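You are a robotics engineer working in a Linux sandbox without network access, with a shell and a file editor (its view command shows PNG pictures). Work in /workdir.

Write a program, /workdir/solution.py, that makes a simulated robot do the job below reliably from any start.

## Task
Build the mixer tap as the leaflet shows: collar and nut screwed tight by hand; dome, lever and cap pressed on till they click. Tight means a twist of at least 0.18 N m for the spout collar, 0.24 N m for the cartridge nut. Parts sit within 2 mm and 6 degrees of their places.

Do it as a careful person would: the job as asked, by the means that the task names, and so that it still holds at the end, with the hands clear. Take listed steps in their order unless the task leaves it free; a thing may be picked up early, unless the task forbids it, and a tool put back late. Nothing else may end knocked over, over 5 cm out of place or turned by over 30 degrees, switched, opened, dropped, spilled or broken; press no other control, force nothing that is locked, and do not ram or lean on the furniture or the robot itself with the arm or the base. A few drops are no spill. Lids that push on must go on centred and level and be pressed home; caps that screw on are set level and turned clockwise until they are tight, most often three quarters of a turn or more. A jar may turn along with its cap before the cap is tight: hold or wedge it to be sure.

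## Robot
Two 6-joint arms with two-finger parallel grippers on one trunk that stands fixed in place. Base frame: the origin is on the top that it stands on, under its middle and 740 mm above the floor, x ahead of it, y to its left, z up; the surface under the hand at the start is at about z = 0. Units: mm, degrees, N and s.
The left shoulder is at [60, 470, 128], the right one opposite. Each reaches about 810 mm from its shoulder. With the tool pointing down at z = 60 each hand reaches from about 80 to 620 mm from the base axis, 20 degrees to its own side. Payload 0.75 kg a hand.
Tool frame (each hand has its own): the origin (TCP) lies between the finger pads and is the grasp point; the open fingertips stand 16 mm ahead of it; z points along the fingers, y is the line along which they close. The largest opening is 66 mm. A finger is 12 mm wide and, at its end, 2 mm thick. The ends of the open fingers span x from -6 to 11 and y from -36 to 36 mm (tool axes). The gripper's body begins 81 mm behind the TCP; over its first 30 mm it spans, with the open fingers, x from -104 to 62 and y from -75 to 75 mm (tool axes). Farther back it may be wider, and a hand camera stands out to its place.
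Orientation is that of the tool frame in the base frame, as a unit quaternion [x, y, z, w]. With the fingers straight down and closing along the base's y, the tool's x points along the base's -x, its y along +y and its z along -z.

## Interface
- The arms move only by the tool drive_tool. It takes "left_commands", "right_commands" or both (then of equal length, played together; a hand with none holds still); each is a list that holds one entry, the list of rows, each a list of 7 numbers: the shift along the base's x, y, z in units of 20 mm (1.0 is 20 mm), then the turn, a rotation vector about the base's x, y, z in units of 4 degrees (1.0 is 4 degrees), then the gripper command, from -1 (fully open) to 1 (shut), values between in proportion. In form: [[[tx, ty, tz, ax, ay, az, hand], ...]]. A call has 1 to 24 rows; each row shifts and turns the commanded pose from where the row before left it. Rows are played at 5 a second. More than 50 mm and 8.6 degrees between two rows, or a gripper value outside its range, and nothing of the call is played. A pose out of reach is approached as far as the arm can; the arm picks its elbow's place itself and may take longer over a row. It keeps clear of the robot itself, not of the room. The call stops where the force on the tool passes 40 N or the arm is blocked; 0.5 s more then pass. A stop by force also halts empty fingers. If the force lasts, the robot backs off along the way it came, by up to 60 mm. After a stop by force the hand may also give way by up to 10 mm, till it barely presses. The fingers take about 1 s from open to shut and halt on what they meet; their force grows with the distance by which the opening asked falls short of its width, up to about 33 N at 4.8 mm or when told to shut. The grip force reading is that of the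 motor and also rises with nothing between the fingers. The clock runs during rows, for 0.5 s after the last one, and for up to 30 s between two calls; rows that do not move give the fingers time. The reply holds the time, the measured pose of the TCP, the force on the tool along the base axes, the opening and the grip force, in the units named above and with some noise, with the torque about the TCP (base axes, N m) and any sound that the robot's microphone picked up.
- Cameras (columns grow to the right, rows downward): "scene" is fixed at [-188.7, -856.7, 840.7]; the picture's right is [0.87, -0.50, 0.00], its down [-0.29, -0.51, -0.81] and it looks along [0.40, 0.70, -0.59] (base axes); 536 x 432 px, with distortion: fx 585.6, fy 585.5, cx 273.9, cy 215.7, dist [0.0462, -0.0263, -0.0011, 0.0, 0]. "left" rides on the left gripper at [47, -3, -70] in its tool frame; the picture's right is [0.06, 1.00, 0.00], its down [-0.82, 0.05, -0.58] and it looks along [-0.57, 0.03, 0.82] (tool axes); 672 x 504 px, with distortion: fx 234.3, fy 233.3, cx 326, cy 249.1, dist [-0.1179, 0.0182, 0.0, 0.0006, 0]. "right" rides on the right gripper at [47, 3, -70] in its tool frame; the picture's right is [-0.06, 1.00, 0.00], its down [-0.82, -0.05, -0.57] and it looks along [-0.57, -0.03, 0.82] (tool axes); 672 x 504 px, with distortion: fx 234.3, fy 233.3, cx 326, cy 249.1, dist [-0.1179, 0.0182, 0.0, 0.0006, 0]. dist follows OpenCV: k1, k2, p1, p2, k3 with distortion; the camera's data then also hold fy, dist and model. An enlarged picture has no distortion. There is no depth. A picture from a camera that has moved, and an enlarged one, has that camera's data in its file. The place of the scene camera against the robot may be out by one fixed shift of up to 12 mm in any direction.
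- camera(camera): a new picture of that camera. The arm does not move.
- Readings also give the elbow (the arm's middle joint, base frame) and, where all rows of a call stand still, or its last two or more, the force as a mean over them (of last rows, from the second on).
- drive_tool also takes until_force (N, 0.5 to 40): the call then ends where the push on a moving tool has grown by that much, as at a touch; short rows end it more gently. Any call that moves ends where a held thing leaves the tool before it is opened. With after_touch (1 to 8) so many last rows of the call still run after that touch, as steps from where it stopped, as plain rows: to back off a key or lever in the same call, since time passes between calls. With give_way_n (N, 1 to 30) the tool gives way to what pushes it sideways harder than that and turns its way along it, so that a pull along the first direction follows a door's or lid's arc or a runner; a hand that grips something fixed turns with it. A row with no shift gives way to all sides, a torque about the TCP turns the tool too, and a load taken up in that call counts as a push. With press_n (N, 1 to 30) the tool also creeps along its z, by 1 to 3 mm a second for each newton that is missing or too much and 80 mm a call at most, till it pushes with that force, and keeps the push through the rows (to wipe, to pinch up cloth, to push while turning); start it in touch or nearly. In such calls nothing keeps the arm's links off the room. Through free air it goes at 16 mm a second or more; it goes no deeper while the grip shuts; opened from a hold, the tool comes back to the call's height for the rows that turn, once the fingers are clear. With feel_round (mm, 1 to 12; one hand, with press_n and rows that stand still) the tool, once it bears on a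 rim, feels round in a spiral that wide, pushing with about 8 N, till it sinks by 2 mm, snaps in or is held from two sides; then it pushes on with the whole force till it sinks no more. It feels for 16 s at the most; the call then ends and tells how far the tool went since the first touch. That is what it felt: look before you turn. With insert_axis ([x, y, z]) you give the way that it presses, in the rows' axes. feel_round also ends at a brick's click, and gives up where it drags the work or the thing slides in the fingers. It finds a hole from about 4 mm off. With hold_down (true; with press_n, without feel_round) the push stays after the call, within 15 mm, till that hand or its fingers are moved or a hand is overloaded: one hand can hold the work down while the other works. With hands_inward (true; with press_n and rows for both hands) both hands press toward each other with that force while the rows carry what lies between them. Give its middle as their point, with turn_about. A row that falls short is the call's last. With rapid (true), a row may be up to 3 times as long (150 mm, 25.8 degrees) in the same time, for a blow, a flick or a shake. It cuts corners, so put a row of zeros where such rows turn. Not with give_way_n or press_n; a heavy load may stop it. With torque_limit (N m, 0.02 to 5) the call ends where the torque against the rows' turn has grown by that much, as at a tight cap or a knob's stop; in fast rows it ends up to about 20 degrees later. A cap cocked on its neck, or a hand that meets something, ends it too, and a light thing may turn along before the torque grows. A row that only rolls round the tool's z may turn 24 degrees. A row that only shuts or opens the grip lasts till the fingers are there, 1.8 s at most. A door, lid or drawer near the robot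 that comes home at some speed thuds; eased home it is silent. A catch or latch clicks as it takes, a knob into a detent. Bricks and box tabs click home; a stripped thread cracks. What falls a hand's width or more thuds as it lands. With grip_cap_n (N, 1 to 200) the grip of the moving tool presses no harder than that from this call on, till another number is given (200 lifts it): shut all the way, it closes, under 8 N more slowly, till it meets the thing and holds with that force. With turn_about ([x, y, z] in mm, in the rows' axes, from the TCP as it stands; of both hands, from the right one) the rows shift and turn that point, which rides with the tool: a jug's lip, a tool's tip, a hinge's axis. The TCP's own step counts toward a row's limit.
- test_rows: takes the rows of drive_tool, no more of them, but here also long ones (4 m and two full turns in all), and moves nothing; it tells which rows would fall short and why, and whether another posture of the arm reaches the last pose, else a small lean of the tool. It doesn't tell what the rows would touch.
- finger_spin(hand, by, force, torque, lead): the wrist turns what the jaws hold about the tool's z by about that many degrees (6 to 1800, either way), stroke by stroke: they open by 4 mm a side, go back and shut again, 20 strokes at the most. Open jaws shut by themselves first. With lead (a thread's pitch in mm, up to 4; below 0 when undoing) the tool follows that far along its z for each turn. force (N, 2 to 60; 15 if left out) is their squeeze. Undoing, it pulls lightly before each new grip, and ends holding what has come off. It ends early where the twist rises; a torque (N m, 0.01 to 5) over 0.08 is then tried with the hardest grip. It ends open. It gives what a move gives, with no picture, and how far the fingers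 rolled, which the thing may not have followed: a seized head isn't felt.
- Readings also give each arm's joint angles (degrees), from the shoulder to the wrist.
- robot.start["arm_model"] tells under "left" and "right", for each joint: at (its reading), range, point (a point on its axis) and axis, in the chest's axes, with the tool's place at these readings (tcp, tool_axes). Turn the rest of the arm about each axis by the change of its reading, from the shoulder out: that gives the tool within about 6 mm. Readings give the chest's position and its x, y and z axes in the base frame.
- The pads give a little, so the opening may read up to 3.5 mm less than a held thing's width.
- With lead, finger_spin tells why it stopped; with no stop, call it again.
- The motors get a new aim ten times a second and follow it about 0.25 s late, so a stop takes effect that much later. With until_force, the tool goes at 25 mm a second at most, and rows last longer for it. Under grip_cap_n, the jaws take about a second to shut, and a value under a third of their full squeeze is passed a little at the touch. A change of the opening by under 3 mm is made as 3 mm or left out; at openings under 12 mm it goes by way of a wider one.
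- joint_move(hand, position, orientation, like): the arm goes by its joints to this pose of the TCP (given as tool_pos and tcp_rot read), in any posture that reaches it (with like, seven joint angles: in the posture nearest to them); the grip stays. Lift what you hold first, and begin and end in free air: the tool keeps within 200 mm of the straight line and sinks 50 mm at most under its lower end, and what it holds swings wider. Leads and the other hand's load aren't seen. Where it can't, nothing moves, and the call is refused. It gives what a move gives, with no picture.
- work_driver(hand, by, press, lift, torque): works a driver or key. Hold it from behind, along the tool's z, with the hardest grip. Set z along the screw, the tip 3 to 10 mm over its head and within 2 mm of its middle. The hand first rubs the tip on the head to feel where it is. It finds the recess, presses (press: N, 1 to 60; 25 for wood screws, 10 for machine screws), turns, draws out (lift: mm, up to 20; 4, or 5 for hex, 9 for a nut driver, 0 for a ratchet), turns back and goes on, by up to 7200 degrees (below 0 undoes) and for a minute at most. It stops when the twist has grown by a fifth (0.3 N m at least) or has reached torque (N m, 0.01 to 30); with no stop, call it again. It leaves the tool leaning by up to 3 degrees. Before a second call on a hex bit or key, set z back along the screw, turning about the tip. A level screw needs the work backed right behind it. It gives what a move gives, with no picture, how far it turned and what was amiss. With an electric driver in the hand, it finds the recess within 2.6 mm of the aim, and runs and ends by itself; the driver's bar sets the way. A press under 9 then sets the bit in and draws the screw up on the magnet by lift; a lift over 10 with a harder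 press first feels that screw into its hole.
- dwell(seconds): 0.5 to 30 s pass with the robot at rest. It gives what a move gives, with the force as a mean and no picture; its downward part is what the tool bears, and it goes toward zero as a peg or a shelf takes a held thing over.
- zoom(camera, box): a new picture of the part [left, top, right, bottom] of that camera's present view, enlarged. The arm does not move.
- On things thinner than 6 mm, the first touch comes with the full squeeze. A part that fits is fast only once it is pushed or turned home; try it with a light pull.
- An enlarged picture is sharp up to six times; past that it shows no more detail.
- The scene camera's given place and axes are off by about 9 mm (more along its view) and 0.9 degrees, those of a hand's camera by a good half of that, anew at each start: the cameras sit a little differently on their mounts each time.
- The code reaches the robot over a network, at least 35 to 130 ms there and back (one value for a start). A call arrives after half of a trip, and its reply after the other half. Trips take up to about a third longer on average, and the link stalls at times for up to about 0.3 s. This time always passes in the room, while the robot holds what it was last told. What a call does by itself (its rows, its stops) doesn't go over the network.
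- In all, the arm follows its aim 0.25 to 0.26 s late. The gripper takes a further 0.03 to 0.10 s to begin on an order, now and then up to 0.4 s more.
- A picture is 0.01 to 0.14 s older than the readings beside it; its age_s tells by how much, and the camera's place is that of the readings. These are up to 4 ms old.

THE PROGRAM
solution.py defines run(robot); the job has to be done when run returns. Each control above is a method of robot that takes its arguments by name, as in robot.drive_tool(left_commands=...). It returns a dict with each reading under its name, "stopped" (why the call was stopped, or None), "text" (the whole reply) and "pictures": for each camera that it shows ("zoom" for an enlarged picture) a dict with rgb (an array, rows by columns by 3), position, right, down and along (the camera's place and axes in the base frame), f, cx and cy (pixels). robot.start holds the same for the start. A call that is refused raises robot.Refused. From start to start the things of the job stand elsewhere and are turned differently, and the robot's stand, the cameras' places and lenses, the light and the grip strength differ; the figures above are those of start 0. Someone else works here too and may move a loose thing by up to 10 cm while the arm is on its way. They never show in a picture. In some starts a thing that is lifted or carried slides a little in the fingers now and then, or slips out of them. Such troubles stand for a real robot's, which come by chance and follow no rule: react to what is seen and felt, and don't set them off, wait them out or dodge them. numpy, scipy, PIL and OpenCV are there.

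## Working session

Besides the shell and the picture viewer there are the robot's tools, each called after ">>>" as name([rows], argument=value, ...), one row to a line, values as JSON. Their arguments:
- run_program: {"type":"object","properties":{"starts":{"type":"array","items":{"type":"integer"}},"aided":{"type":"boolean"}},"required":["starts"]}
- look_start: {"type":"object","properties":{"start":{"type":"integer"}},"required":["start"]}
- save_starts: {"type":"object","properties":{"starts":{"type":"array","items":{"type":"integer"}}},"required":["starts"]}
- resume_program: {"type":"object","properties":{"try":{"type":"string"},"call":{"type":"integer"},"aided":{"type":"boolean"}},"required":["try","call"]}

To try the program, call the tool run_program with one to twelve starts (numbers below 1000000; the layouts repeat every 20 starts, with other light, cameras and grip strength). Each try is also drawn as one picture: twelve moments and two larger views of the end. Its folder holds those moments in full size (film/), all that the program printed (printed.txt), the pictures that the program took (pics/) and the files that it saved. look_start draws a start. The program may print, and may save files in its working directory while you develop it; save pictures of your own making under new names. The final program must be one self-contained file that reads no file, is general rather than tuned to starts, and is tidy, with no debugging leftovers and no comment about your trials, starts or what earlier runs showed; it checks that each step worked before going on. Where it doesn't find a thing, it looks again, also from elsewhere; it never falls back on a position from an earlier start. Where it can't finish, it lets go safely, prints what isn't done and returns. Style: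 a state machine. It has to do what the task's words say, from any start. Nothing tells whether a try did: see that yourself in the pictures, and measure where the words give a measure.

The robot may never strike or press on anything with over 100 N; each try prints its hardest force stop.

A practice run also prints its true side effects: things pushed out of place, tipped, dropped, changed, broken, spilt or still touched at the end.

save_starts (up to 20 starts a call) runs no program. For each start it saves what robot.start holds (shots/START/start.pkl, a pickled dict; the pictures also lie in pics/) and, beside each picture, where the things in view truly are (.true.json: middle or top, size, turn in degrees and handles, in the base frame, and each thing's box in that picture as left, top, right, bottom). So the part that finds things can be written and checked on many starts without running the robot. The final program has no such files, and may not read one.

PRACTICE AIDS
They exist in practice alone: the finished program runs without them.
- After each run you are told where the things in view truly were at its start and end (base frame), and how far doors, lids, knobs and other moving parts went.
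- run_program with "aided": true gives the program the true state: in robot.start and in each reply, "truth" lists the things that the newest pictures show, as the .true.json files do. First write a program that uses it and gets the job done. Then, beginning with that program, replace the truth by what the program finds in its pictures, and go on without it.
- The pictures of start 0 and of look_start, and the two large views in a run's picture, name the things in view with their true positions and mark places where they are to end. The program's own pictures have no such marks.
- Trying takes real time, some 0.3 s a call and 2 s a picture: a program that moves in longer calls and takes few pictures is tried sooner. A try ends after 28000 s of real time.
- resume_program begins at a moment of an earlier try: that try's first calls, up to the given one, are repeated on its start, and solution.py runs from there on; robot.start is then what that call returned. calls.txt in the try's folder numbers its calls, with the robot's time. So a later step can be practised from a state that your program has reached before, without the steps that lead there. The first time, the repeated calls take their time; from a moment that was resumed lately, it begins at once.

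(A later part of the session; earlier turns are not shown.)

```bash
cd /workdir && for s in 0 3 4 5 7 8 11 17; do echo "== $s"; grep -E "hover|entered|   part|down |SETBACK|plan" runs/029_start$s/log.txt | awk '/hover/{printf "%s", $0; next} /entered/{printf " | %s", $0; getline; printf " | %s\n", $0; next} /plan/{print} /down /{print}' | sed 's/  */ /g; s/truth d/T/; s/yaw [-0-9.]*//g; s/open.*//' | cut -c1-210 | head -14; done
```

```text
== 0
 plan left  lean 20 pad [ 0. -0. 2.5]
 hover True [ 0.05 -0.17 165.01] [ 3.8 -5. 1.4] | entered [ -0.33 -0.17 157.82] [ 3.5 -4.9 1.1] | part [ 0.12 -0.45 157.43] tilt 0.4  T [-0.1 0.4 0.1] tilt 0  
 down [ 0.15 -0.2 93.35] 0.7 [-0.5 0.6 9.5]
 hover True [ -0.43 1.06 164.08] [ 2.7 -4.6 1. ] | entered [ -0.52 0.43 157.43] [ 4.6 -5.9 1.5] | part [ -0.53 0.13 157.23] tilt 0.2  T [ 0.5 -0.1 -0.7] tilt 0  
 down [-0.12 -0.47 93.77] 0.7 [-1.2 2.1 10.2]
 hover True [ -0.09 -0.17 164.05] [ 3. -2.9 1.3] | entered [ 0.21 -0.31 157.79] [ 1.4 -2.6 4.8] | part [ 0.19 -0.41 157.74] tilt 8.5  T [ 0.6 0.7 -0.2] tilt 9  
 hover True [ 0.02 0.69 165.6 ] [ 3.2 -5.2 -0.3] | entered [ -0.17 0.69 159.79] [ 3.4 -4.9 1. ] | part [ -0.18 0.54 159.87] tilt 0.2  T [ 0.2 0.4 -0.4] tilt 0  
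 down [ 0.23 0.25 101.32] 1.4 [-0.7 1.6 -0.5]
 hover True [ -1.06 0.19 163.86] [ 0.3 -1.1 0.4] | entered [ -0.22 0.03 158.48] [ 1.8 -1.9 1.5] | part [ -0.62 -0.12 158.58] tilt 0.6  T [ 0.6 0.1 -0.1] tilt 0  
 down [-0.34 -0.68 94.13] 0.9 [-5. 5.3 11. ]
 hover True [ 0.29 -0.72 165.59] [-1.1 1. -0.2] | entered [ 0.3 -0.85 160.78] [-1. 1.8 5.2] | part [ 0.41 -0.63 160.55] tilt 0.9  T [-0.4 0.7 -0.1] tilt 1  
 hover True [ 0.63 1.11 165.69] [ 0.7 -1.5 0.8] | entered [ 0.12 0.05 160.61] [ 0.3 -1.3 2.4] | part [ 0.22 -0.05 160.54] tilt 0.4  T [-0.2 1. -0. ] tilt 0  
 hover True [ -0.88 -0.46 164.57] [ 0.5 -0.9 2.1] | entered [ -0.35 -0.32 158.12] [1. 0.9 1.5] | part [ -0.42 -0.22 158.34] tilt 0.6  T [-0.6 0.2 0.2] tilt 0  
 down [ 0.56 -1.1 94.24] 0.6 [-2.4 6.5 12.7]
== 3
 plan left  lean 30 pad [-0. 0. 2.5]
 hover True [ -0.07 0.25 164.58] [ 4.2 -6.6 0.1] | entered [ 0. 0.28 156.69] [ 4. -5.8 1.8] | part [ 0.45 -0.6 155.13] tilt 2.1  T [-0.5 0.7 2.4] tilt 0  
 down [ 0.03 -0.68 93.36] 0.7 [0.4 0.8 5.2]
 hover True [ -0.3 0.64 165.57] [ 3.2 -4.8 1.6] | entered [ -0.36 0.52 157.87] [ 3.6 -5.7 -0.5] | part [ -0.42 0.79 157.91] tilt 0.3  T [ 0.4 0.2 -0.4] tilt 0  
 down [-0.05 -0.64 95. ] 0.6 [-2.2 4.1 10.3]
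 hover True [ -0.48 -0.84 163.57] [ 1.9 -3.5 0.7] | entered [ 0.5 -0.52 156.05] [ 1.5 -3.5 1.5] | part [ 0.72 -1.38 154.54] tilt 2.4  T [-0.8 0.5 2. ] tilt 1  
 down [ 0.47 -1.91 93.24] 0.7 [0.4 0.2 7.3]
 hover False [ -1.08 -1.15 182.91] [ 1.3 -4.2 1.4] | entered [ -1.07 -1.45 174.57] [ 1.5 -3.9 1.6] | part [ -1.3 -1.11 174.62] tilt 1.0  T [ 0.3 0.1 -0.1] tilt 1  
 hover True [ -0.87 0.18 164.72] [ 3.3 -5.1 1.9] | entered [ -0.49 0.14 158. ] [ 3.7 -5.6 1.3] | part [ -0.86 0.22 158.15] tilt 0.5  T [-0.1 -0.2 0.4] tilt 0  
 down [ 0.36 -0.25 94.87] 0.6 [-2. 3.7 6. ]
 hover True [ 0.83 -0.96 165.51] [ 3.4 -3.7 1.4] | entered [ 1.21 -1.91 160.86] [ 2.1 -4.8 4.4] | part [ 1.3 -1.54 160.69] tilt 1.7  T [-0.3 -0.4 0.8] tilt 2  
 hover True [ -0.2 0.96 165.31] [ 1.5 -4.8 1.1] | entered [ -0.06 0.58 157.82] [ 3.4 -6.1 0.8] | part [ 0.04 0.52 157.55] tilt 0.8  T [-0. 0.5 -0. ] tilt 0  
 down [ 0.24 0.61 98.76] 1.1 [ 0.1 -0.1 1.6]
 hover True [ -1.07 0.1 163.55] [ 1.7 -2.9 0.3] | entered [ -0.69 -0.14 157.47] [ 1.6 -2.3 0.5] | part [ -0.33 -0.42 156.55] tilt 1.7  T [0.4 0.5 1. ] tilt 0  
== 4
 plan left  lean 20 pad [-0. -0. 2.5]
 hover True [ -0.33 -0.17 165.54] [ 4.4 -6.6 1.9] | entered [ -0.78 0.44 158.12] [ 3.8 -6.7 2.1] | part [ -0.62 0.41 157.93] tilt 0.8  T [ 0.6 -0.4 -0.4] tilt 1  
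 down [-0.13 -0.28 95.72] 1.2 [0.5 0. 8.1]
 hover True [ 0.2 0.87 165.37] [ 2.9 -4.4 1.1] | entered [ -0.54 0.58 155.24] [ 3.2 -5.7 0.6] | part [ 0.05 0.63 155.32] tilt 0.9  T [-0. -0.7 -0.8] tilt 0  
 down [ 0.04 -0.6 95.26] 1.1 [-0.8 0.6 12.2]
 hover True [ -0.04 -0.11 164.59] [ 2.6 -4.9 0.7] | entered [ -0.25 0.17 154.97] [ 2.9 -4.9 1. ] | part [ 0.04 0.17 154.63] tilt 0.7  T [-0.1 -0.1 -1.1] tilt 2  
 down [ 0.02 -0.67 95.02] 0.4 [-1.7 4.1 13.8]
 hover True [ 0.35 0.48 165.58] [ 3.3 -6. 1.3] | entered [ -0.28 0.56 156.05] [ 4.2 -7.3 1.1] | part [ -0.02 0.73 155.97] tilt 0.4  T [ 0. 0.3 -0.5] tilt 1  
 down [ 1.12 0.1 95.17] 1.0 [-0.2 2. 12.2]
 hover True [ -0.27 0.39 164.32] [ 2.8 -5.1 0.8] | entered [ -0.59 0.56 157.97] [ 4.1 -5.2 1.5] | part [ -0.31 0.47 157.8 ] tilt 0.4  T [ 0.3 0.5 -0.3] tilt 0  
 down [-0.53 -0.45 94.82] 1.0 [-0.4 1.2 9.3]
 hover True [ 0.96 -0.82 165.77] [ 1.6 -3.5 2. ] | entered [ 0.18 0.02 155.12] [ 2.8 -4.3 1.9] | part [ 0.41 0.22 155.03] tilt 0.6  T [-0.4 -0.2 -0.5] tilt 1  
 down [ 1.32 -0.55 95.04] 0.6 [-4.7 6.9 16.6]
 hover True [ 0.4 0.76 165.53] [ 2.7 -3.9 0.6] | entered [ -0.08 0.99 154.9 ] [ 3.9 -4.9 2.1] | part [ -0.28 0.77 155.01] tilt 0.9  T [ 0.3 0.2 -0.5] tilt 0  
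== 5
 plan left  lean 30 pad [ 0. -0. 2.5]
 hover True [ 0.63 0.11 164.69] [ 1.5 -1.7 1.3] | entered [ 0.23 -0.68 157.33] [ 0.4 -1.3 6.1] | part [ 0.24 -0.38 157.81] tilt 10.2  T [-0.4 -0.2 -0.3] tilt 12  
 hover True [ -0.51 1.22 164.76] [ 1.5 -2.7 1. ] | entered [ 0.01 0.53 162.64] [ 1.1 -0.9 0.9] | part [ 0.03 0.3 162.49] tilt 1.1  T [ 0. -0.3 0. ] tilt 1  
 hover False [ -3. -3.19 173.8 ] [ 1.5 -2.9 1.3] | entered [ -3.36 -2.36 166.88] [ 1.7 -2.2 1.1] | part [ -3.44 -2.05 166.63] tilt 1.2  T [ 0.5 -0. -0.1] tilt 1  
 hover True [ 0.44 -0. 165.63] [-0.6 0.3 0.2] | entered [ 3.01 -0.88 162.92] [ 0.1 -0.4 5.9] | part [ 2.54 -1.21 162.69] tilt 0.2  T [ 0.5 0.2 -0.2] tilt 0  
 hover True [ -0.38 0.56 164.43] [ 1.4 -2.5 1.1] | entered [ -0.5 0.45 159.27] [ 1.3 -2.5 0.8] | part [ -0.32 0.7 159.39] tilt 1.6  T [ 0.4 -0.8 0.1] tilt 2  
 down [ 0.05 -0.21 96.8 ] 0.6 [-3.3 6.9 6.3]
 hover True [ -0.32 -0.75 164.92] [ 1.5 -2.8 0. ] | entered [ -0.2 0.14 160. ] [ 0.7 -1.6 1.3] | part [ -0.07 -0. 159.57] tilt 0.2  T [ 0.1 0. -0.1] tilt 0  
 down [ 0.09 -0.54 96.66] 0.8 [-2.1 3. 3.3]
 hover True [ 0.01 1.35 164.96] [ 1.6 -2.6 0.9] | entered [ 0.04 0.78 160.23] [ 2.8 -4.5 2.9] | part [ 0.02 0.49 160.28] tilt 1.6  T [0. 0.4 0.2] tilt 1  
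 hover True [ -0.64 -0. 165.04] [ 1.1 -2.1 0.8] | entered [ -0.72 -0.22 160.97] [ 0.4 -0.8 2.1] | part [ -0.6 -0.3 161.03] tilt 1.5  T [-0.4 0.2 0.5] tilt 1  
 hover False [ -0.96 -1.73 174.59] [ 1.3 -2.7 0.7] | entered [ -1.12 -1.09 168.38] [ 1. -3. 0.8] | part [ -1.11 -1.02 168.65] tilt 1.0  T [ 0.1 -0. -0.1] tilt 1  
 hover True [ -0. 0.8 165.55] [-1.5 0.6 0.4] | entered [ 1.33 0.55 161.21] [-1.4 0.5 3.2] | part [ 1.46 0.27 161.18] tilt 1.7  T [-0.4 -0.3 0.3] tilt 2  
== 7
 plan left  lean 20 pad [-0. 0. 2.5]
 hover True [ 0.28 0.47 164.09] [ 2.9 -4.7 0.6] | entered [ -0.47 0.53 154.24] [ 4.8 -7.3 1.8] | part [ -0.57 0.34 153.95] tilt 0.6  T [ 0.6 -0.4 0.5] tilt 0  
 down [ 0.18 -0.92 95.17] 1.1 [-1.5 3.2 8.5]
 hover True [ -0.96 0.27 164.37] [ 4. -3.9 1.1] | entered [ -0.9 0.37 156.03] [ 3.5 -3.3 0.2] | part [ -0.67 0.33 156.4 ] tilt 0.8  T [-0.3 -0.4 0.1] tilt 0  
 down [ 0.54 -0.4 95.35] 0.4 [-3. 3.3 9.9]
 hover True [ 0.29 -0.17 165.36] [ 2.5 -4.3 1.3] | entered [ -0.21 -0.38 157.58] [ 2.1 -4.3 1.9] | part [ 0.11 -0.59 157.73] tilt 4.3  T [-0.2 0.8 -0.2] tilt 5  
 down [ 0.63 -1.51 95.78] 0.6 [-5.5 6.4 14.8]
 hover True [ 0.41 0.02 165.11] [ 2.8 -4.1 1.5] | entered [ 0.2 0.08 156.97] [ 2.3 -3.1 1. ] | part [ 0.11 0.11 157.42] tilt 0.3  T [ 0.9 -0.1 -0.9] tilt 1  
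 down [ 0.52 0.02 97.17] 1.3 [-3.2 2.3 -0.1]
 hover False [ 0.53 1.41 175.48] [ 1.8 -3.6 0.9] | entered [ 0.55 1.56 167.55] [ 1.3 -3.1 0.6] | part [ 0.31 1.31 167.61] tilt 0.5  T [ 0.7 -0.3 -0.1] tilt 0  
 hover True [ -0.32 -0.55 164.39] [ 2. -1.9 1. ] | entered [ 0.19 -1.22 159.99] [ 1.9 -1.4 6.7] | part [ 0.49 -1. 159.94] tilt 3.4  T [ 0.4 -0.9 -0.4] tilt 4  
 down [ 4.81 -8.28 126.15] 4.6 [-5.1 6. 21.6]
== 8
 plan left  lean 20 pad [-0. -0. 2.5]
 hover True [ -0.49 0.3 164.27] [ 2.5 -4. 0.7] | entered [ -0. -0.54 159.63] [ 1.6 -2.8 0.6] | part [ -0.25 -0.22 159.54] tilt 0.9  T [ 0.2 0.3 -0. ] tilt 1  
 down [-0.34 -0.6 94.95] 0.7 [-1. 0.9 9.2]
 hover True [ -0.51 0.71 164.63] [ 4.4 -5.1 1.1] | entered [ -0.55 0.55 157.02] [ 4.2 -5.3 0.4] | part [ -0.36 0.6 156.88] tilt 0.2  T [ 0.4 -0.6 -0.4] tilt 0  
 down [ 0.45 -0.17 95.64] 1.2 [ 0.8 1.5 12.1]
 hover True [ -0.75 -0.98 165.31] [ 0.6 -1.1 1.3] | entered [ -0.51 -0.1 153.89] [ 0. -0.6 0.7] | part [ -0.43 -0.07 155.53] tilt 5.7  T [ 0.3 0.3 -1. ] tilt 9  
 down [ 2.26 -2.37 96.71] 1.2 [-5.6 10.2 18.3]
 hover False [ -2.8 -2.12 175.85] [ 2. -4. 1.1] | entered [ -2.34 -1.69 169.6 ] [ 2. -3. 0.1] | part [ -2.09 -1.6 169.33] tilt 0.8  T [ 0.1 -0.4 0.2] tilt 0  
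 hover True [ -0.72 0.8 165.11] [ 3. -5. 0.8] | entered [ 0.11 -0. 162.12] [ 2.4 -3.4 0.4] | part [ -0.37 0.2 161.87] tilt 0.2  T [ 0.4 -0.2 -0.4] tilt 0  
 hover True [ 0.59 -0.97 165.61] [-0.4 -0.7 1.3] | entered [ 0.42 -0.95 159.3 ] [ 0.3 -0.4 5.7] | part [ 0.72 -0.95 159.22] tilt 3.6  T [0.2 0.1 0.3] tilt 4  
 down [ 0.86 -0.88 96.47] 0.8 [-4.6 6. 12.4]
 hover True [ -0.34 0.47 164.59] [ 2.2 -3.9 0.1] | entered [ -0.1 0.58 159.52] [ 2.8 -4.1 1.2] | part [ -0.03 0.16 159.52] tilt 0.8  T [ 0. 0.8 -0. ] tilt 1  
 down [ 0.35 -0.2 96.35] 1.4 [ 0.9 -0.2 1.5]
 hover True [ -0.71 -0.07 164.86] [ 2.5 -2.7 1.1] | entered [ -0.21 0.18 160.47] [ 1.3 -2.4 1.9] | part [ -0.15 -0.54 160.06] tilt 1.2  T [0.2 1.5 0.4] tilt 1  
== 11
 plan left  lean 20 pad [-0. 0. 2.5]
 hover True [ 0.15 0.5 165.29] [ 3.8 -6.7 1.9] | entered [ 0.04 0.57 159.7 ] [ 2.9 -5.5 0.1] | part [ -0.07 0.32 159.89] tilt 0.3  T [ 0.1 -0.3 -0.4] tilt 0  
 down [-0.64 -0.91 95.26] 0.5 [-2.4 3.9 8.1]
 hover True [ -0.4 0.99 165.23] [ 2.7 -4.8 0.8] | entered [ 0.04 0.12 157.83] [ 2.5 -4.3 1. ] | part [ 0.37 0.42 157.49] tilt 0.4  T [ 0.6 -0.4 0. ] tilt 0  
 down [ 0.24 0.73 94.63] 0.9 [-2.5 4.1 13.4]
 hover True [ -0.36 -0.95 165.17] [ 1.8 -5.9 1.8] | entered [ -0.6 -0.2 158.46] [ 1.3 -3.7 1.4] | part [ -0.56 -0.25 157.65] tilt 0.4  T [-0.4 0.2 -0.1] tilt 0  
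 down [ 0.14 -0.17 94.27] 0.9 [-1.2 3.8 11.6]
 hover True [ 0.43 0.47 164.11] [ 4.2 -5.2 1.4] | entered [ 0.55 0.1 161.25] [ 2. -3.2 2.2] | part [ 0.31 -0.07 160.77] tilt 0.8  T [ 0.7 0. -0.3] tilt 1  
 hover True [ -0.69 0.24 163.7 ] [ 2. -4.6 0.2] | entered [ -0.4 -0.03 156.79] [ 2.6 -3.9 0.5] | part [ -0.47 -0.07 156.74] tilt 0.5  T [ 0.5 0.1 -0.2] tilt 0  
 down [ 0.3 -1.35 94.97] 0.7 [-2.6 3.9 12.2]
 hover False [ -2.39 -3.01 182.29] [ 0.8 -1.5 0.6] | entered [ -2.19 -3.17 173.67] [ 1.4 -3.8 2.1] | part [ -1.57 -3.72 168.97] tilt 1.1  T [ 0.6 -0.3 -0.5] tilt 1  
 hover True [ 0.11 0.82 163.62] [ 3.5 -4.9 1.9] | entered [ -0.05 0.36 157.29] [ 2.6 -4.8 1.7] | part [ 0.37 0.49 157.32] tilt 0.6  T [-0.4 0.5 0.2] tilt 0  
 down [-0.37 0.71 90.46] 0.1 [-0.1 0. 5.8]
 plan left  lean 27 pad [-0. -0. 42.]
== 17
 plan left  lean 30 pad [0. 0. 2.5]
 hover True [ 0.12 0.2 163.49] [ 3.9 -5.2 1.5] | entered [ 0.25 -0.01 156.1 ] [ 2.9 -5. 2.1] | part [ 0.25 0.04 156.25] tilt 0.9  T [-0.2 -0.1 -0.7] tilt 0  
 down [-0.1 -0.51 95.51] 0.8 [-4. 5.1 12.9]
 hover True [ -0.93 0.65 165.43] [ 0.9 -1.4 1. ] | entered [ -0.41 -0.06 158.07] [ 2.7 -2.1 2.5] | part [ -0.02 -0.05 157.84] tilt 0.6  T [0. 0. 0.7] tilt 0  
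 down [ 1.41 -2.05 95.34] 0.9 [-0.9 1. 8.6]
 hover True [ -0.07 -0.64 165.38] [ 4.6 -6.1 1.4] | entered [ -0.53 -1.13 161.6 ] [ 3.2 -4. 4.8] | part [ -0.23 -1.26 161.61] tilt 0.4  T [ 0.2 0.2 -0.1] tilt 0  
 hover False [ 3.35 1.47 180.08] [ 2. -4. 0.3] | entered [ 3.36 1.7 169.97] [ 2.3 -3.1 1.8] | part [ 3.11 1.85 169.48] tilt 0.4  T [0.9 0.1 0. ] tilt 0  
 hover True [ -0.72 0.05 165.62] [ 1.6 -0.6 0.8] | entered [ -0.41 -0.05 156.04] [ 2.7 -1. 1.4] | part [ 0.58 -0.04 155.48] tilt 1.8  T [-0.5 0.1 1. ] tilt 0  
 down [ 1.61 -1.46 94.9 ] 0.7 [-1.4 3. 10.4]
 hover True [ -0.07 -0.59 163.5 ] [ 2.6 -3.9 0.6] | entered [ 0.02 -0.52 154.4 ] [ 3.4 -4.3 1.4] | part [ -0.15 -0.61 154.23] tilt 0.5  T [0.1 0.6 0.3] tilt 1  
 down [ 0.81 -1.61 95.42] 1.0 [-3.8 4.6 12.8]
 hover True [ 0.08 0.61 164.5 ] [ 1.4 -1.2 1.1] | entered [ -0.19 0.36 155.52] [ 0.9 -2.9 1. ] | part [ 0.22 -0.36 153.93] tilt 1.5  T [-0.2 1.4 1.6] tilt 0  
 down [ 0.66 -1.26 93.78] 0.4 [-1.2 2.5 9.3]
 hover True [ -0.24 -0.16 165.32] [ 2. -3.2 2.3] | entered [ -0.08 -0.12 156.72] [ 2.5 -4.5 1.2] | part [ 0.95 -0.31 155.95] tilt 2.2  T [0.1 0.4 0.6] tilt 1  
```

```bash
cd /workdir && grep -v "runners\| miss" runs/029_start11/log.txt | awk '/STATE examine spout/{f=1} f' | cut -c1-190 | head -90
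```

```text
STATE examine spout left call 233 t 449.5 real 1574
   examined 0.51 616 [-0.85 -0.72  2.23 -0.23 -2.16 -2.09]
   part [121.78 169.44  14.23] tilt 2.2 yaw -0.2 truth d [ 0.3  0.1 -1.2] tilt 2 yaw 0.0 open 65.9
STATE grasp spout left call 236 t 456.0 real 1596
   plan left yaw -52 lean 27 pad [-0. -0. 42.]
   refit spout 0.57 577 [ 0.03  0.26 -0.44  0.05 -0.24 -0.24]
   at part [ 0.62 -0.66  0.45  0.74  1.37 -0.18] [ 0.  -0.6  2.1]
   refit spout 0.53 432 [ 2.81 -2.55 -1.3  -3.94 -3.58  4.25]
   part [119.1  169.81  61.11] tilt 5.3 yaw 3.2 truth d [ 1.5 -0.6  0. ] tilt 5 yaw 3.0 open 50.8
STATE bring spout left call 255 t 490.1 real 1705
   setting 1.0 0
   tap moved [ 1.32 -0.62] -0.23 tilt [ 0.01 -0.09] dz 0.01
   refit spout 0.55 437 [ 0.16 -0.44 -0.45 -0.13 -0.2  -0.07]
   part [  3.69  -0.93 172.33] tilt 0.2 yaw -0.4 truth d [-0.1 -0.4 -0.2] tilt 1 yaw 0.0 open 50.8
STATE insert spout left call 260 t 501.4 real 1766
   hover True [  0.2   -0.66 165.78] [ 4.6 -7.9 -0.1]
   entered [  0.07  -0.24 160.76] [ 2.6 -6.7 -0.1]
   refit spout 0.58 406 [ 0.36 -0.14 -0.19 -0.18 -0.17  0.06]
   part [  0.43  -0.39 160.57] tilt 0.5 yaw -0.0 truth d [ 0.2 -0.3  0.7] tilt 1 yaw 0.0 open 50.8
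SETBACK spout insert it has caught at the rim
STATE recover spout left call 269 t 512.9 real 1817
   refit spout 0.57 438 [-0.57  0.24  0.55 -0.19 -0.09  0.  ]
   part [ -0.06   0.54 182.78] tilt 0.3 yaw 0.1 truth d [-0.2 -0.5 -0.3] tilt 0 yaw 0.0 open 50.8
STATE bring spout left call 272 t 516.9 real 1838
   setting inf 0
STATE lay_down spout left call 272 t 516.9 real 1838
   place [123.8  168.61  13.8 ] [-0.04  0.    1.  ] [ 1.   -0.01  0.04]
   refit spout 0.28 470 [-1.92  7.17 -1.36  5.7  -1.2   1.56]
   anew 0.57 403 [-8.37 11.98  4.21 17.72 12.52  0.59]
   part [122.2  165.63  57.98] tilt 17.4 yaw 0.5 truth d [-1.1 -0.9 -0.2] tilt 17 yaw 0.0 open 50.8
SETBACK spout lay_down the left arm can't reach along its way
STATE recover spout left call 276 t 527.4 real 1889
   refit spout 0.6 333 [-0.04  0.11 -0.07  0.32  0.2  -0.2 ]
   part [122.16 165.74  57.91] tilt 17.8 yaw 0.4 truth d [-1.2 -1.  -0.3] tilt 17 yaw -1.0 open 50.8
STATE bring spout left call 278 t 527.4 real 1926
   setting 0.8 0
   refit spout 0.62 345 [-0.51  0.66  0.02  0.25  0.48 -0.49]
   part [  2.99  -1.41 171.88] tilt 1.0 yaw -1.0 truth d [-0.6 -2.2 -1. ] tilt 1 yaw 1.0 open 50.8
STATE insert spout left call 283 t 543.7 real 1994
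   hover False [ -3.64  -1.18 171.82] [ 1.8 -3.7 -2.7]
   entered [ -3.5   -1.23 166.6 ] [ 1.  -1.9 -1.9]
   refit spout 0.61 342 [ 0.22  0.01  0.23 -0.3  -0.1  -0.01]
   part [ -3.28  -1.22 166.83] tilt 0.6 yaw -0.4 truth d [-0.8 -2.5 -1. ] tilt 1 yaw 2.0 open 50.8
SETBACK spout insert it has caught at the rim
STATE recover spout left call 307 t 572.6 real 2093
   refit spout 0.61 339 [-0.05 -0.21  0.33 -0.06 -0.29  0.29]
   part [ -1.27  -1.9  177.24] tilt 1.3 yaw -0.6 truth d [-0.2 -2.  -0.3] tilt 2 yaw 1.0 open 50.8
STATE bring spout left call 310 t 576.2 real 2108
   setting 0.8 0
   refit spout 0.59 331 [ 0.36  0.03 -0.3   0.1  -0.42  0.59]
   part [  1.61  -1.34 170.03] tilt 1.1 yaw 0.0 truth d [-0.6 -0.9  0. ] tilt 1 yaw 1.0 open 50.8
STATE insert spout left call 314 t 579.2 real 2128
   hover True [ -0.15  -0.21 164.77] [ 1.9 -2.7 -2.1]
   entered [ -0.23   0.03 158.1 ] [ 2.  -1.8 -2. ]
   refit spout 0.63 331 [-0.22  0.39  0.02 -0.16  0.46 -0.78]
   part [ -0.44   0.42 158.12] tilt 0.2 yaw -1.0 truth d [-1.  -1.9  0.1] tilt 1 yaw 1.0 open 50.8
   down [ 0.87 -1.22 99.58] 0.9 [-0.1  1.4 -1.3]
SETBACK spout insert it does not go down
STATE recover spout left call 343 t 622.0 real 2303
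   refit spout 0.59 339 [-0.39  0.28  0.23  0.92  0.05  0.68]
   part [ -1.22  -1.53 177.84] tilt 0.6 yaw 0.2 truth d [ 0.2 -1.2  0.1] tilt 1 yaw 1.0 open 50.8
STATE bring spout left call 347 t 629.5 real 2339
   setting 0.9 0
   refit spout 0.61 345 [ 0.02 -0.03 -0.3   0.21  0.3  -0.41]
   part [  2.01  -3.06 167.89] tilt 1.0 yaw -0.9 truth d [-0.6 -1.4  0. ] tilt 1 yaw 1.0 open 50.8
STATE insert spout left call 351 t 632.9 real 2355
   hover True [  1.23   0.56 165.55] [ 0.7 -2.5 -1.7]
   entered [ -0.01   0.41 158.12] [ 1.6 -3.7 -1.2]
   refit spout 0.63 324 [-0.03 -0.19 -0.01 -0.29 -0.37  0.16]
   part [ -0.03   0.22 158.11] tilt 0.9 yaw 0.0 truth d [-0.8 -1.4  0.2] tilt 1 yaw 1.0 open 50.8
   down [  0.41  -0.63 101.22] 1.2 [-0.4 -1.7 -1.5]
SETBACK spout insert it does not go down
STATE recover spout left call 373 t 667.8 real 2512
   refit spout 0.6 338 [ 0.06  0.08  0.09  0.04 -0.02  0.34]
   part [ -3.73  -0.76 178.81] tilt 1.4 yaw -0.7 truth d [ 0.8 -2.   0.3] tilt 2 yaw 0.0 open 50.8
STATE bring spout left call 377 t 675.1 real 2549
   setting 0.9 0
   refit spout 0.6 337 [ 0.07  0.15 -0.3   0.19 -0.13  0.02]
   part [  2.22  -3.54 167.52] tilt 0.9 yaw -0.3 truth d [ 0.6 -2.2  0.2] tilt 1 yaw 1.0 open 50.8
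STATE insert spout left call 381 t 678.3 real 2569
   hover False [ -2.22  -1.43 174.65] [ 0.9 -2.4 -1.4]
   entered [ -2.01  -2.21 170.8 ] [ 0.3 -2.3 -1.5]
   refit spout 0.6 335 [ 0.16 -0.27  0.44 -0.16  0.04 -0.13]
   part [ -1.85  -2.49 171.24] tilt 0.6 yaw -0.5 truth d [ 0.8 -2.4  0.6] tilt 1 yaw 1.0 open 50.8
SETBACK spout insert it has caught at the rim
STATE recover spout left call 405 t 707.2 real 2666
   refit spout 0.6 342 [ 0.35 -0.04 -0.08  0.08  0.07 -0.44]
   part [  0.58  -5.79 177.97] tilt 1.2 yaw -1.4 truth d [ 0.7 -2.5  0.6] tilt 2 yaw 0.0 open 50.8
STATE bring spout left call 408 t 710.6 real 2679
   setting 0.9 0
```

```bash
cd /workdir && grep -v "runners\| miss" runs/029_start7/log.txt | awk '/126.15/{f=1} f' | cut -c1-190 | head -40; grep -h "refit" runs/029_start*/log.txt | awk '{s=$0; gsub(/[\[\]]/," ",s); n=split(s,a," "); m=0; for(i=n-5;i<=n-3;i++){v=a[i]<0?-a[i]:a[i]; if(v>m)m=v}; if(m>1.6) print}' | head -30
```

```text
   down [  4.81  -8.28 126.15] 4.6 [-5.1  6.  21.6]
SETBACK lower slide ring insert it does not go down
STATE recover lower slide ring left call 194 t 408.4 real 1519
STATE scan lower slide ring left call 196 t 413.9 real 1534
STATE choose lower slide ring left call 217 t 457.6 real 1689
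STATE examine lower slide ring left call 217 t 457.6 real 1689
   examined 0.55 283 [ -0.16   0.45   4.73  -6.27 -10.87   0.12]
   as collar 0.6
SETBACK lower slide ring examine this one is the collar
STATE recover lower slide ring left call 220 t 494.3 real 1770
STATE examine lower slide ring left call 222 t 501.8 real 1786
   examined 0.27 288 [  8.35   0.63   2.39 -18.8  -11.07  -0.48]
   as collar 0.26
SETBACK lower slide ring examine it is not where it was seen
STATE recover lower slide ring right call 225 t 509.0 real 1810
STATE scan lower slide ring right call 227 t 516.5 real 1824
STATE choose lower slide ring right call 248 t 561.8 real 2047
STATE examine lower slide ring right call 248 t 561.8 real 2047
   examined 0.53 284 [  0.41   1.11   4.64   6.03 -11.23  -1.67]
   as collar 0.59
SETBACK lower slide ring examine this one is the collar
STATE recover lower slide ring left call 250 t 595.0 real 2126
STATE examine lower slide ring left call 252 t 602.2 real 2141
   examined 0.22 297 [  6.48  -2.27   3.62 -17.47 -23.71  -0.75]
   as collar 0.23
SETBACK lower slide ring examine it is not where it was seen
STATE give_up lower slide ring right call 255 t 609.8 real 2166
real 2189 cpu 280
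   refit lower slide ring 0.62 246 [ 0.63 -0.55 -4.71 -0.38 -0.02 -0.  ]
   refit spout 0.53 432 [ 2.81 -2.55 -1.3  -3.94 -3.58  4.25]
   refit spout 0.28 470 [-1.92  7.17 -1.36  5.7  -1.2   1.56]
   refit spout 0.61 333 [ 0.74 -1.72 -0.36 -2.14 -0.84 -0.56]
   refit spout 0.35 282 [-1.49  3.96  1.69  4.12  2.95  2.11]
   refit lower slide ring 0.58 229 [-0.32  0.71  1.76 -1.74 -1.55 -0.01]
   refit lower slide ring 0.57 86 [0.08 0.03 1.64 5.02 1.9  0.01]
```

```bash
cd /workdir && cat src/f_survey.py src/g_shape.py
```

```text
# ---------------------------------------------------------------- finding the tap and calibrating on it

SURVEY = [(0, 30, 0, 330), (45, 40, 25, 300), (-35, 45, -20, 290),
          (-45, 10, 30, 260), (10, 5, -35, 290), (55, 12, -10, 250)]    # yaw, lean, roll, distance


def bearing(arm, place):
    return heading(place - arm.shoulder)


def rest_posture(arm):
    """Up near the shoulder, out of the other arm's way."""
    yaw = 0.55 * bearing(arm, np.zeros(3))
    return arm.posture(pose(arm.shoulder * [1, 1, 0] + 270 * along(yaw) + 250 * Z, hand_axes(yaw, 10)))


def is_parked(arm):
    return np.abs(rest_posture(arm) - arm.q).max() < 8


def park(arm):
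    if not is_parked(arm):
        arm.travel(rest_posture(arm), rest=0)


def survey_views(arm, target):
    """Pictures of a place from well above it, with the wrist turned this way and that."""
    views, inward = [], -np.sign(bearing(arm, target))
    for yaw, lean, roll, distance in SURVEY:
        for ease in range(0, 30, 5):
            T = arm.facing(target, distance, bearing(arm, target) + inward * yaw * (1 - ease / 60), lean + ease, roll)
            q = arm.posture(raised(T, max(0, 215 - T[2, 3])))
            if q is not None and arm.route(q) is not None:
                arm.travel(q, rest=5)
                views.append(arm.picture())
                break
    return views


def survey(rig):
    """Finds the tap, and learns where each hand and its camera truly are."""
    rig.solids["unseen"] = [box([-200, -450, 0], [200, 450, 110]), box([-120, -150, 0], [120, 150, 175]),
                            box([210, -450, 0], [600, 450, 290])]
    views = []
    for arm in rig.arms:
        arm.take_command()
    for target in ([0, 0, SLAB_TOP], [-60, 110, SLAB_TOP], [-60, -110, SLAB_TOP]):
        for arm in rig.arms:
            park(arm.other)
            views += survey_views(arm, np.array(target))
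        if calibrate_on_slab(rig, views):
            del rig.solids["unseen"]
            rig.solids["board"] = [box([*-BOARD_HALF, 0], [*BOARD_HALF, BOARD_TOP])]
            rig.solids["slab"] = [box([*-SLAB_HALF, 0], [*SLAB_HALF, SLAB_TOP])]
            rig.solids["column"] = [drum(26, SLAB_TOP, 90), drum(22.5, 90, COLUMN_TOP)]
            return
    raise Setback("the tap body was not found")


def calibrate_on_slab(rig, views):
    for arm in rig.arms:
        own = [view for view in views if view.arm is arm]
        lit = blur(np.sort([view.grey for view in own], 0)[-2], 1) > 75 if len(own) > 1 else False
        for view in own:
            view.T = arm.tool_at(view.q) @ arm.mount
            view.free = cv2.erode(np.uint8(lit), np.ones((7, 7)), borderValue=0)
    if not rig.slab.learn(views):
        return False
    for arm in rig.arms:
        for _ in range(2):
            own = [view for view in views if view.arm is arm]
            arm.sightings = [(view.q, view.T) for view in own if rig.slab.locate(view, 24) is not None]
            if len(arm.sightings) < 2 or arm.calibrate() > 0.5:
                return False
            for view in own:
                view.T = arm.tool_at(view.q) @ arm.mount
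                view.free = clear_of_fingers(view, arm.tool_at(view.q), OPEN, 1.0)
        tones = np.vstack([view.read(view.tones, pixels)[view.shows(pixels)]
                           for view in own for pixels in [view.pixels(rig.slab.grid[8:-8:4, 8:-8:4])]])
        arm.white = float(np.median(tones[:, 0] - tones[:, 2]))
    return all(len(arm.sightings) >= 5 for arm in rig.arms)


def follow_tap(rig, view):
    """Moves the frame along with the tap, if this picture shows enough of the slab."""
    believed, top = view.T, COLUMN_TOP * Z
    if rig.slab.locate(view, 24) is None:
        return False
    error = view.T @ inverse(believed)
    change = pose((carry(error, top) - top) * [1, 1, 0], rot(heading(error[:3, 0]) * Z))
    say('   tap moved', change[:2, 3], round(heading(error[:3, 0]), 2), 'tilt', rotvec(error[:3, :3])[:2], 'dz', round((carry(error, top) - top)[2], 2))
    rig.tap_moved(change)
    view.T = change @ believed
    return True


# ---------------------------------------------------------------- fitting a part's edges to pictures

class Shape:
    """The edges of a part: a turned body (its section as radius, height) and rods or bars on it."""

    def __init__(self, section, extras=(), skip=()):
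        self.section, self.extras = np.array(section, float), list(extras)
        runs = np.roll(self.section, -1, 0) - self.section
        bends = np.array([between(np.r_[a, 0], np.r_[b, 0]) for a, b in zip(np.roll(runs, 1, 0), runs)])
        self.circles = [(r, z) for (r, z), bend in zip(self.section, bends) if bend > 30 and r > 1 and (r, z) not in skip]
        self.walls = [(a + share * run, unit([run[1], -run[0]])) for a, run in zip(self.section, runs) if run[1] > 0
                      for share in (np.arange(int(size(run) / 2.5) + 1) + 0.5) / (int(size(run) / 2.5) + 1)]
        self.radius, self.low, self.high = self.section[:, 0].max(), self.section[:, 1].min(), self.section[:, 1].max()
        body = np.zeros((int(10 * (self.high - self.low)) + 21, int(10 * self.radius) + 21), np.uint8)
        outline = np.round((self.section - [0, self.low]) * 10 + 10).astype(np.int32)
        self.body = cv2.erode(cv2.fillPoly(body, [outline], 1), np.ones((3, 3)))
        self.solids = [drum(self.radius, self.low, self.high)] + self.extras
        self.skin = np.vstack([solid.skin(10.0) for solid in self.solids])
        self.middle = (self.skin.min(0) + self.skin.max(0)) / 2
        self.core = (self.low + self.high) / 2 * Z
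        self.hull = np.array([r * along(angle) + z * Z for r, z in self.section for angle in range(0, 360, 20)])
        top = self.section[self.section[:, 1] == self.high, 0]
        self.face, self.halo = (np.array([r * along(angle) + self.high * Z for angle in range(0, 360, 20)])
                                for r in (max(top.mean(), top.max() - 3), self.radius + 4))
        self.pivot = (self.high if self.high < 30 else self.core[2]) * Z
        self.turned = Shape(section, skip=skip) if extras else self
        self.sketches = {}

    def stepped(self, T, step):
        """A pose after a small shift and turn along the part's own axes."""
        return T @ shifted(turned(np.eye(4), step[3:], self.pivot), step[:3])

    def contains(self, points):
        row = np.clip((points[..., 2] - self.low) * 10 + 10.5, 0, self.body.shape[0] - 1).astype(int)
        column = np.clip(np.hypot(points[..., 0], points[..., 1]) * 10 + 10.5, 12, self.body.shape[1] - 1).astype(int)
        return np.any([self.body[row, column] > 0] + [extra.distance(points) < -0.3 for extra in self.extras], 0)

    def edges(self, eye):
        """Points on the edges that show from an eye in the part's own frame, and their normals."""
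        points, runs = [], []
        for r, z in self.circles:
            angles = np.radians(np.linspace(0, 360, int(2 * r) + 8, endpoint=False))
            points.append(np.c_[r * np.cos(angles), r * np.sin(angles), np.full_like(angles, z)])
            runs.append(np.c_[-np.sin(angles), np.cos(angles), 0 * angles])
        for (r, z), (out, up) in self.walls:
            cosine = (r - up * (eye[2] - z) / out) / (size(eye[:2]) + 1e-9)
            for angle in np.degrees(np.arccos(cosine)) * np.array([-1, 1]) if abs(cosine) < 1 else ():
                way = along(heading(eye) + angle)
                points.append([r * way + z * Z])
                runs.append([np.cross(out * way + up * Z, eye - r * way - z * Z)])
        for extra in self.extras:
            for a, b in extra.lines(eye):
                shares = np.linspace(0.04, 0.96, int(size(b - a) / 3) + 2)
                points.append(a + np.outer(shares, b - a))
                runs.append(np.tile(b - a, (len(shares), 1)))
        points, runs = np.vstack(points), np.vstack(runs)
        rays = unit(eye - points)
        shown = ~self.contains(points[:, None] + rays[:, None] * np.geomspace(0.4, 90, 44)[:, None]).any(1)
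        return points[shown], unit(np.cross(runs, rays))[shown]

    def sketch(self, eye):
        """Fewer and rougher edges of a turned body, which are kept for eyes at the same angle to it."""
        angle = 3 * round(between(eye - self.core, Z) / 3)
        if angle not in self.sketches:
            points, normals = self.edges(self.core + 350 * rot(angle * Y) @ Z)
            some = np.linspace(0, len(points) - 1, min(90, len(points))).astype(int)
            self.sketches[angle] = points[some], normals[some]
        R = rot(heading(eye) * Z)
        return [vectors @ R.T for vectors in self.sketches[angle]]


def visible_edges(shape, T, view, screens):
    """The part's edges that neither the fingers nor other solids hide from a view."""
    points, normals = shape.edges(carry(inverse(T), view.eye))
    points, normals = carry(T, points), normals @ T[:3, :3].T
    shown = view.shows(view.pixels(points))
    if screens:
        samples = points[:, None] + unit(view.eye - points)[:, None] * np.geomspace(2, 120, 24)[:, None]
        for solid in screens:
            shown &= solid.distance(samples).min(1) > 0
    return points[shown], normals[shown]


def edge_strength(view, points, normals, offsets):
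    """How sharp an edge the picture has at each offset along the normals, from 0 to 1."""
    runs = unit(np.cross(normals, view.eye - points))
    pixel = size(view.eye - points.mean(0)) / view.f[0]
    step = offsets[1] - offsets[0]
    extra = int(np.ceil(4 * pixel / step)) + 1
    line = points[:, None] + normals[:, None] * (offsets[0] + step * np.arange(-extra, len(offsets) + extra))[:, None]
    colours = sum(view.read(view.tones, view.pixels(line + runs[:, None] * s)) for s in (-0.8, -0.27, 0.27, 0.8)) / 4
    fine, broad = (gaussian_filter1d(colours, max(0.5, width * pixel / step), 1, order=1) for width in (0.7, 2.0))
    sharp = np.maximum(np.linalg.norm(fine, axis=-1) - np.linalg.norm(broad, axis=-1), 0)[:, extra:-extra] * pixel / step
    return sharp / (sharp + 0.012)


class Evidence:
    """The edges that pictures have near those of a part in a supposed pose."""

    def __init__(self, shape, views, T, span, screens):
        self.step = max(0.08, span / 50)
        self.offsets = np.arange(-span, span, self.step)
        found = [(view, *visible_edges(shape, T, view, screens)) for view in views]
        found = [(points, normals, edge_strength(view, points, normals, self.offsets))
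                 for view, points, normals in found if len(points) > 5]
        self.count = sum(len(points) for points, _, _ in found)
        if found:
            points, normals, self.strength = (np.vstack(column) for column in zip(*found))
            points, normals = carry(inverse(T), points) - shape.pivot, normals @ T[:3, :3]
            self.slopes = np.c_[normals, np.radians(np.cross(points, normals))]

    def _look_up(self, table, steps):
        cells = np.round((steps @ self.slopes.T - self.offsets[0]) / self.step).astype(int)
        return table[np.arange(self.count), np.clip(cells, 0, len(self.offsets) - 1)]

    def draw_in(self, steps, widths, before, spread):
        """Lets each of many small changes of the pose settle on the nearest edges."""
        squares = (self.slopes[:, :, None] * self.slopes[:, None]).reshape(-1, 36)
        for width in widths:
            mass, moment = (gaussian_filter1d(self.strength * factor, width / self.step, 1, mode="constant") * 2.5 * width
                            for factor in (1, self.offsets))
            aims, weights = moment / (mass + 1e-9), mass / (mass + 0.08) / (3 * width) ** 2
            for _ in range(3):
                weight = self._look_up(weights, steps)
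                pull = (weight * self._look_up(aims, steps)) @ self.slopes - before / spread ** 2
                steps = np.linalg.solve((weight @ squares).reshape(-1, 6, 6) + np.diag(spread ** -2), pull[..., None])[..., 0]
        return steps

    def scores(self, steps):
        near = maximum_filter1d(self.strength, 2 * round(0.3 / self.step) + 1, 1)
        return self._look_up(near, steps).mean(1) - near.mean() / 2


class Fit:
    """The pose near a guess at which a part's edges agree best with the pictures.

    spread tells how far off the guess may be along each of its own axes (mm) and about it (degrees).
    """

    def __init__(self, shape, views, guess, spread=(2, 2, 2, 3, 3, 3), screens=()):
        self.T, self.score, self.count = guess, 0.0, 0
        spread = np.array(spread, float)
        reach = spread[:3].max() + np.radians(spread[3:].max()) * shape.radius / 2
        evidence = Evidence(shape, views, guess, 2.5 * reach + 1.5, screens)
        if not evidence.count:
            return
        chance, steps, best = np.random.default_rng(0), np.zeros((1, 6)), -np.inf
        for scatter, width in ((1.1, max(0.6, reach / 4)), (0.7, 0.7), (0.6, 0.5), (0.4, 0.5)):
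            tries = steps[chance.integers(len(steps), size=160)] + chance.normal(size=(160, 6)) * spread * scatter
            steps = evidence.draw_in(np.vstack([steps, tries]), np.geomspace(width, 0.35, 3), np.zeros(6), 2 * spread)
            merits, kept = evidence.scores(steps) - 0.004 * np.square(steps / spread).sum(1), []
            for _ in range(6):
                kept.append(steps[merits.argmax()])
                merits[np.abs((steps - kept[-1]) @ evidence.slopes.T).mean(1) < 0.3] = -np.inf
            steps = np.array(kept)
        for total in steps[:3]:
            T = shape.stepped(guess, total)
            for widths in ((0.6, 0.45, 0.35), (0.3, 0.25)):
                close = Evidence(shape, views, T, 3.0, screens)
                if not close.count:
                    break
                step = close.draw_in(np.zeros((1, 6)), widths, total, 2 * spread)
                T, total, score = shape.stepped(T, step[0]), total + step[0], float(close.scores(step)[0])
            else:
                merit = score - 0.004 * np.square(total / spread).sum()
                if merit > best:
                    self.T, self.score, self.count, best = T, score, close.count, merit


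def pinpoint(shape, views, guess, screens):
    """The fit from a rough guess, whose lean may be well off."""
    fits = []
    for axis in directions(18, 18):
        T = shape.stepped(guess, np.r_[0, 0, 0, rotvec(upright_to(axis))])
        fits.append(Fit(shape.turned, views, T, (2.5, 2.5, 2.5, 6, 6, 0.01), screens))
        if fits[-1].score > 0.55:
            break
    return Fit(shape.turned, views, max(fits, key=lambda fit: fit.score).T, (1, 1, 1.5, 3, 3, 0.01), screens)
```

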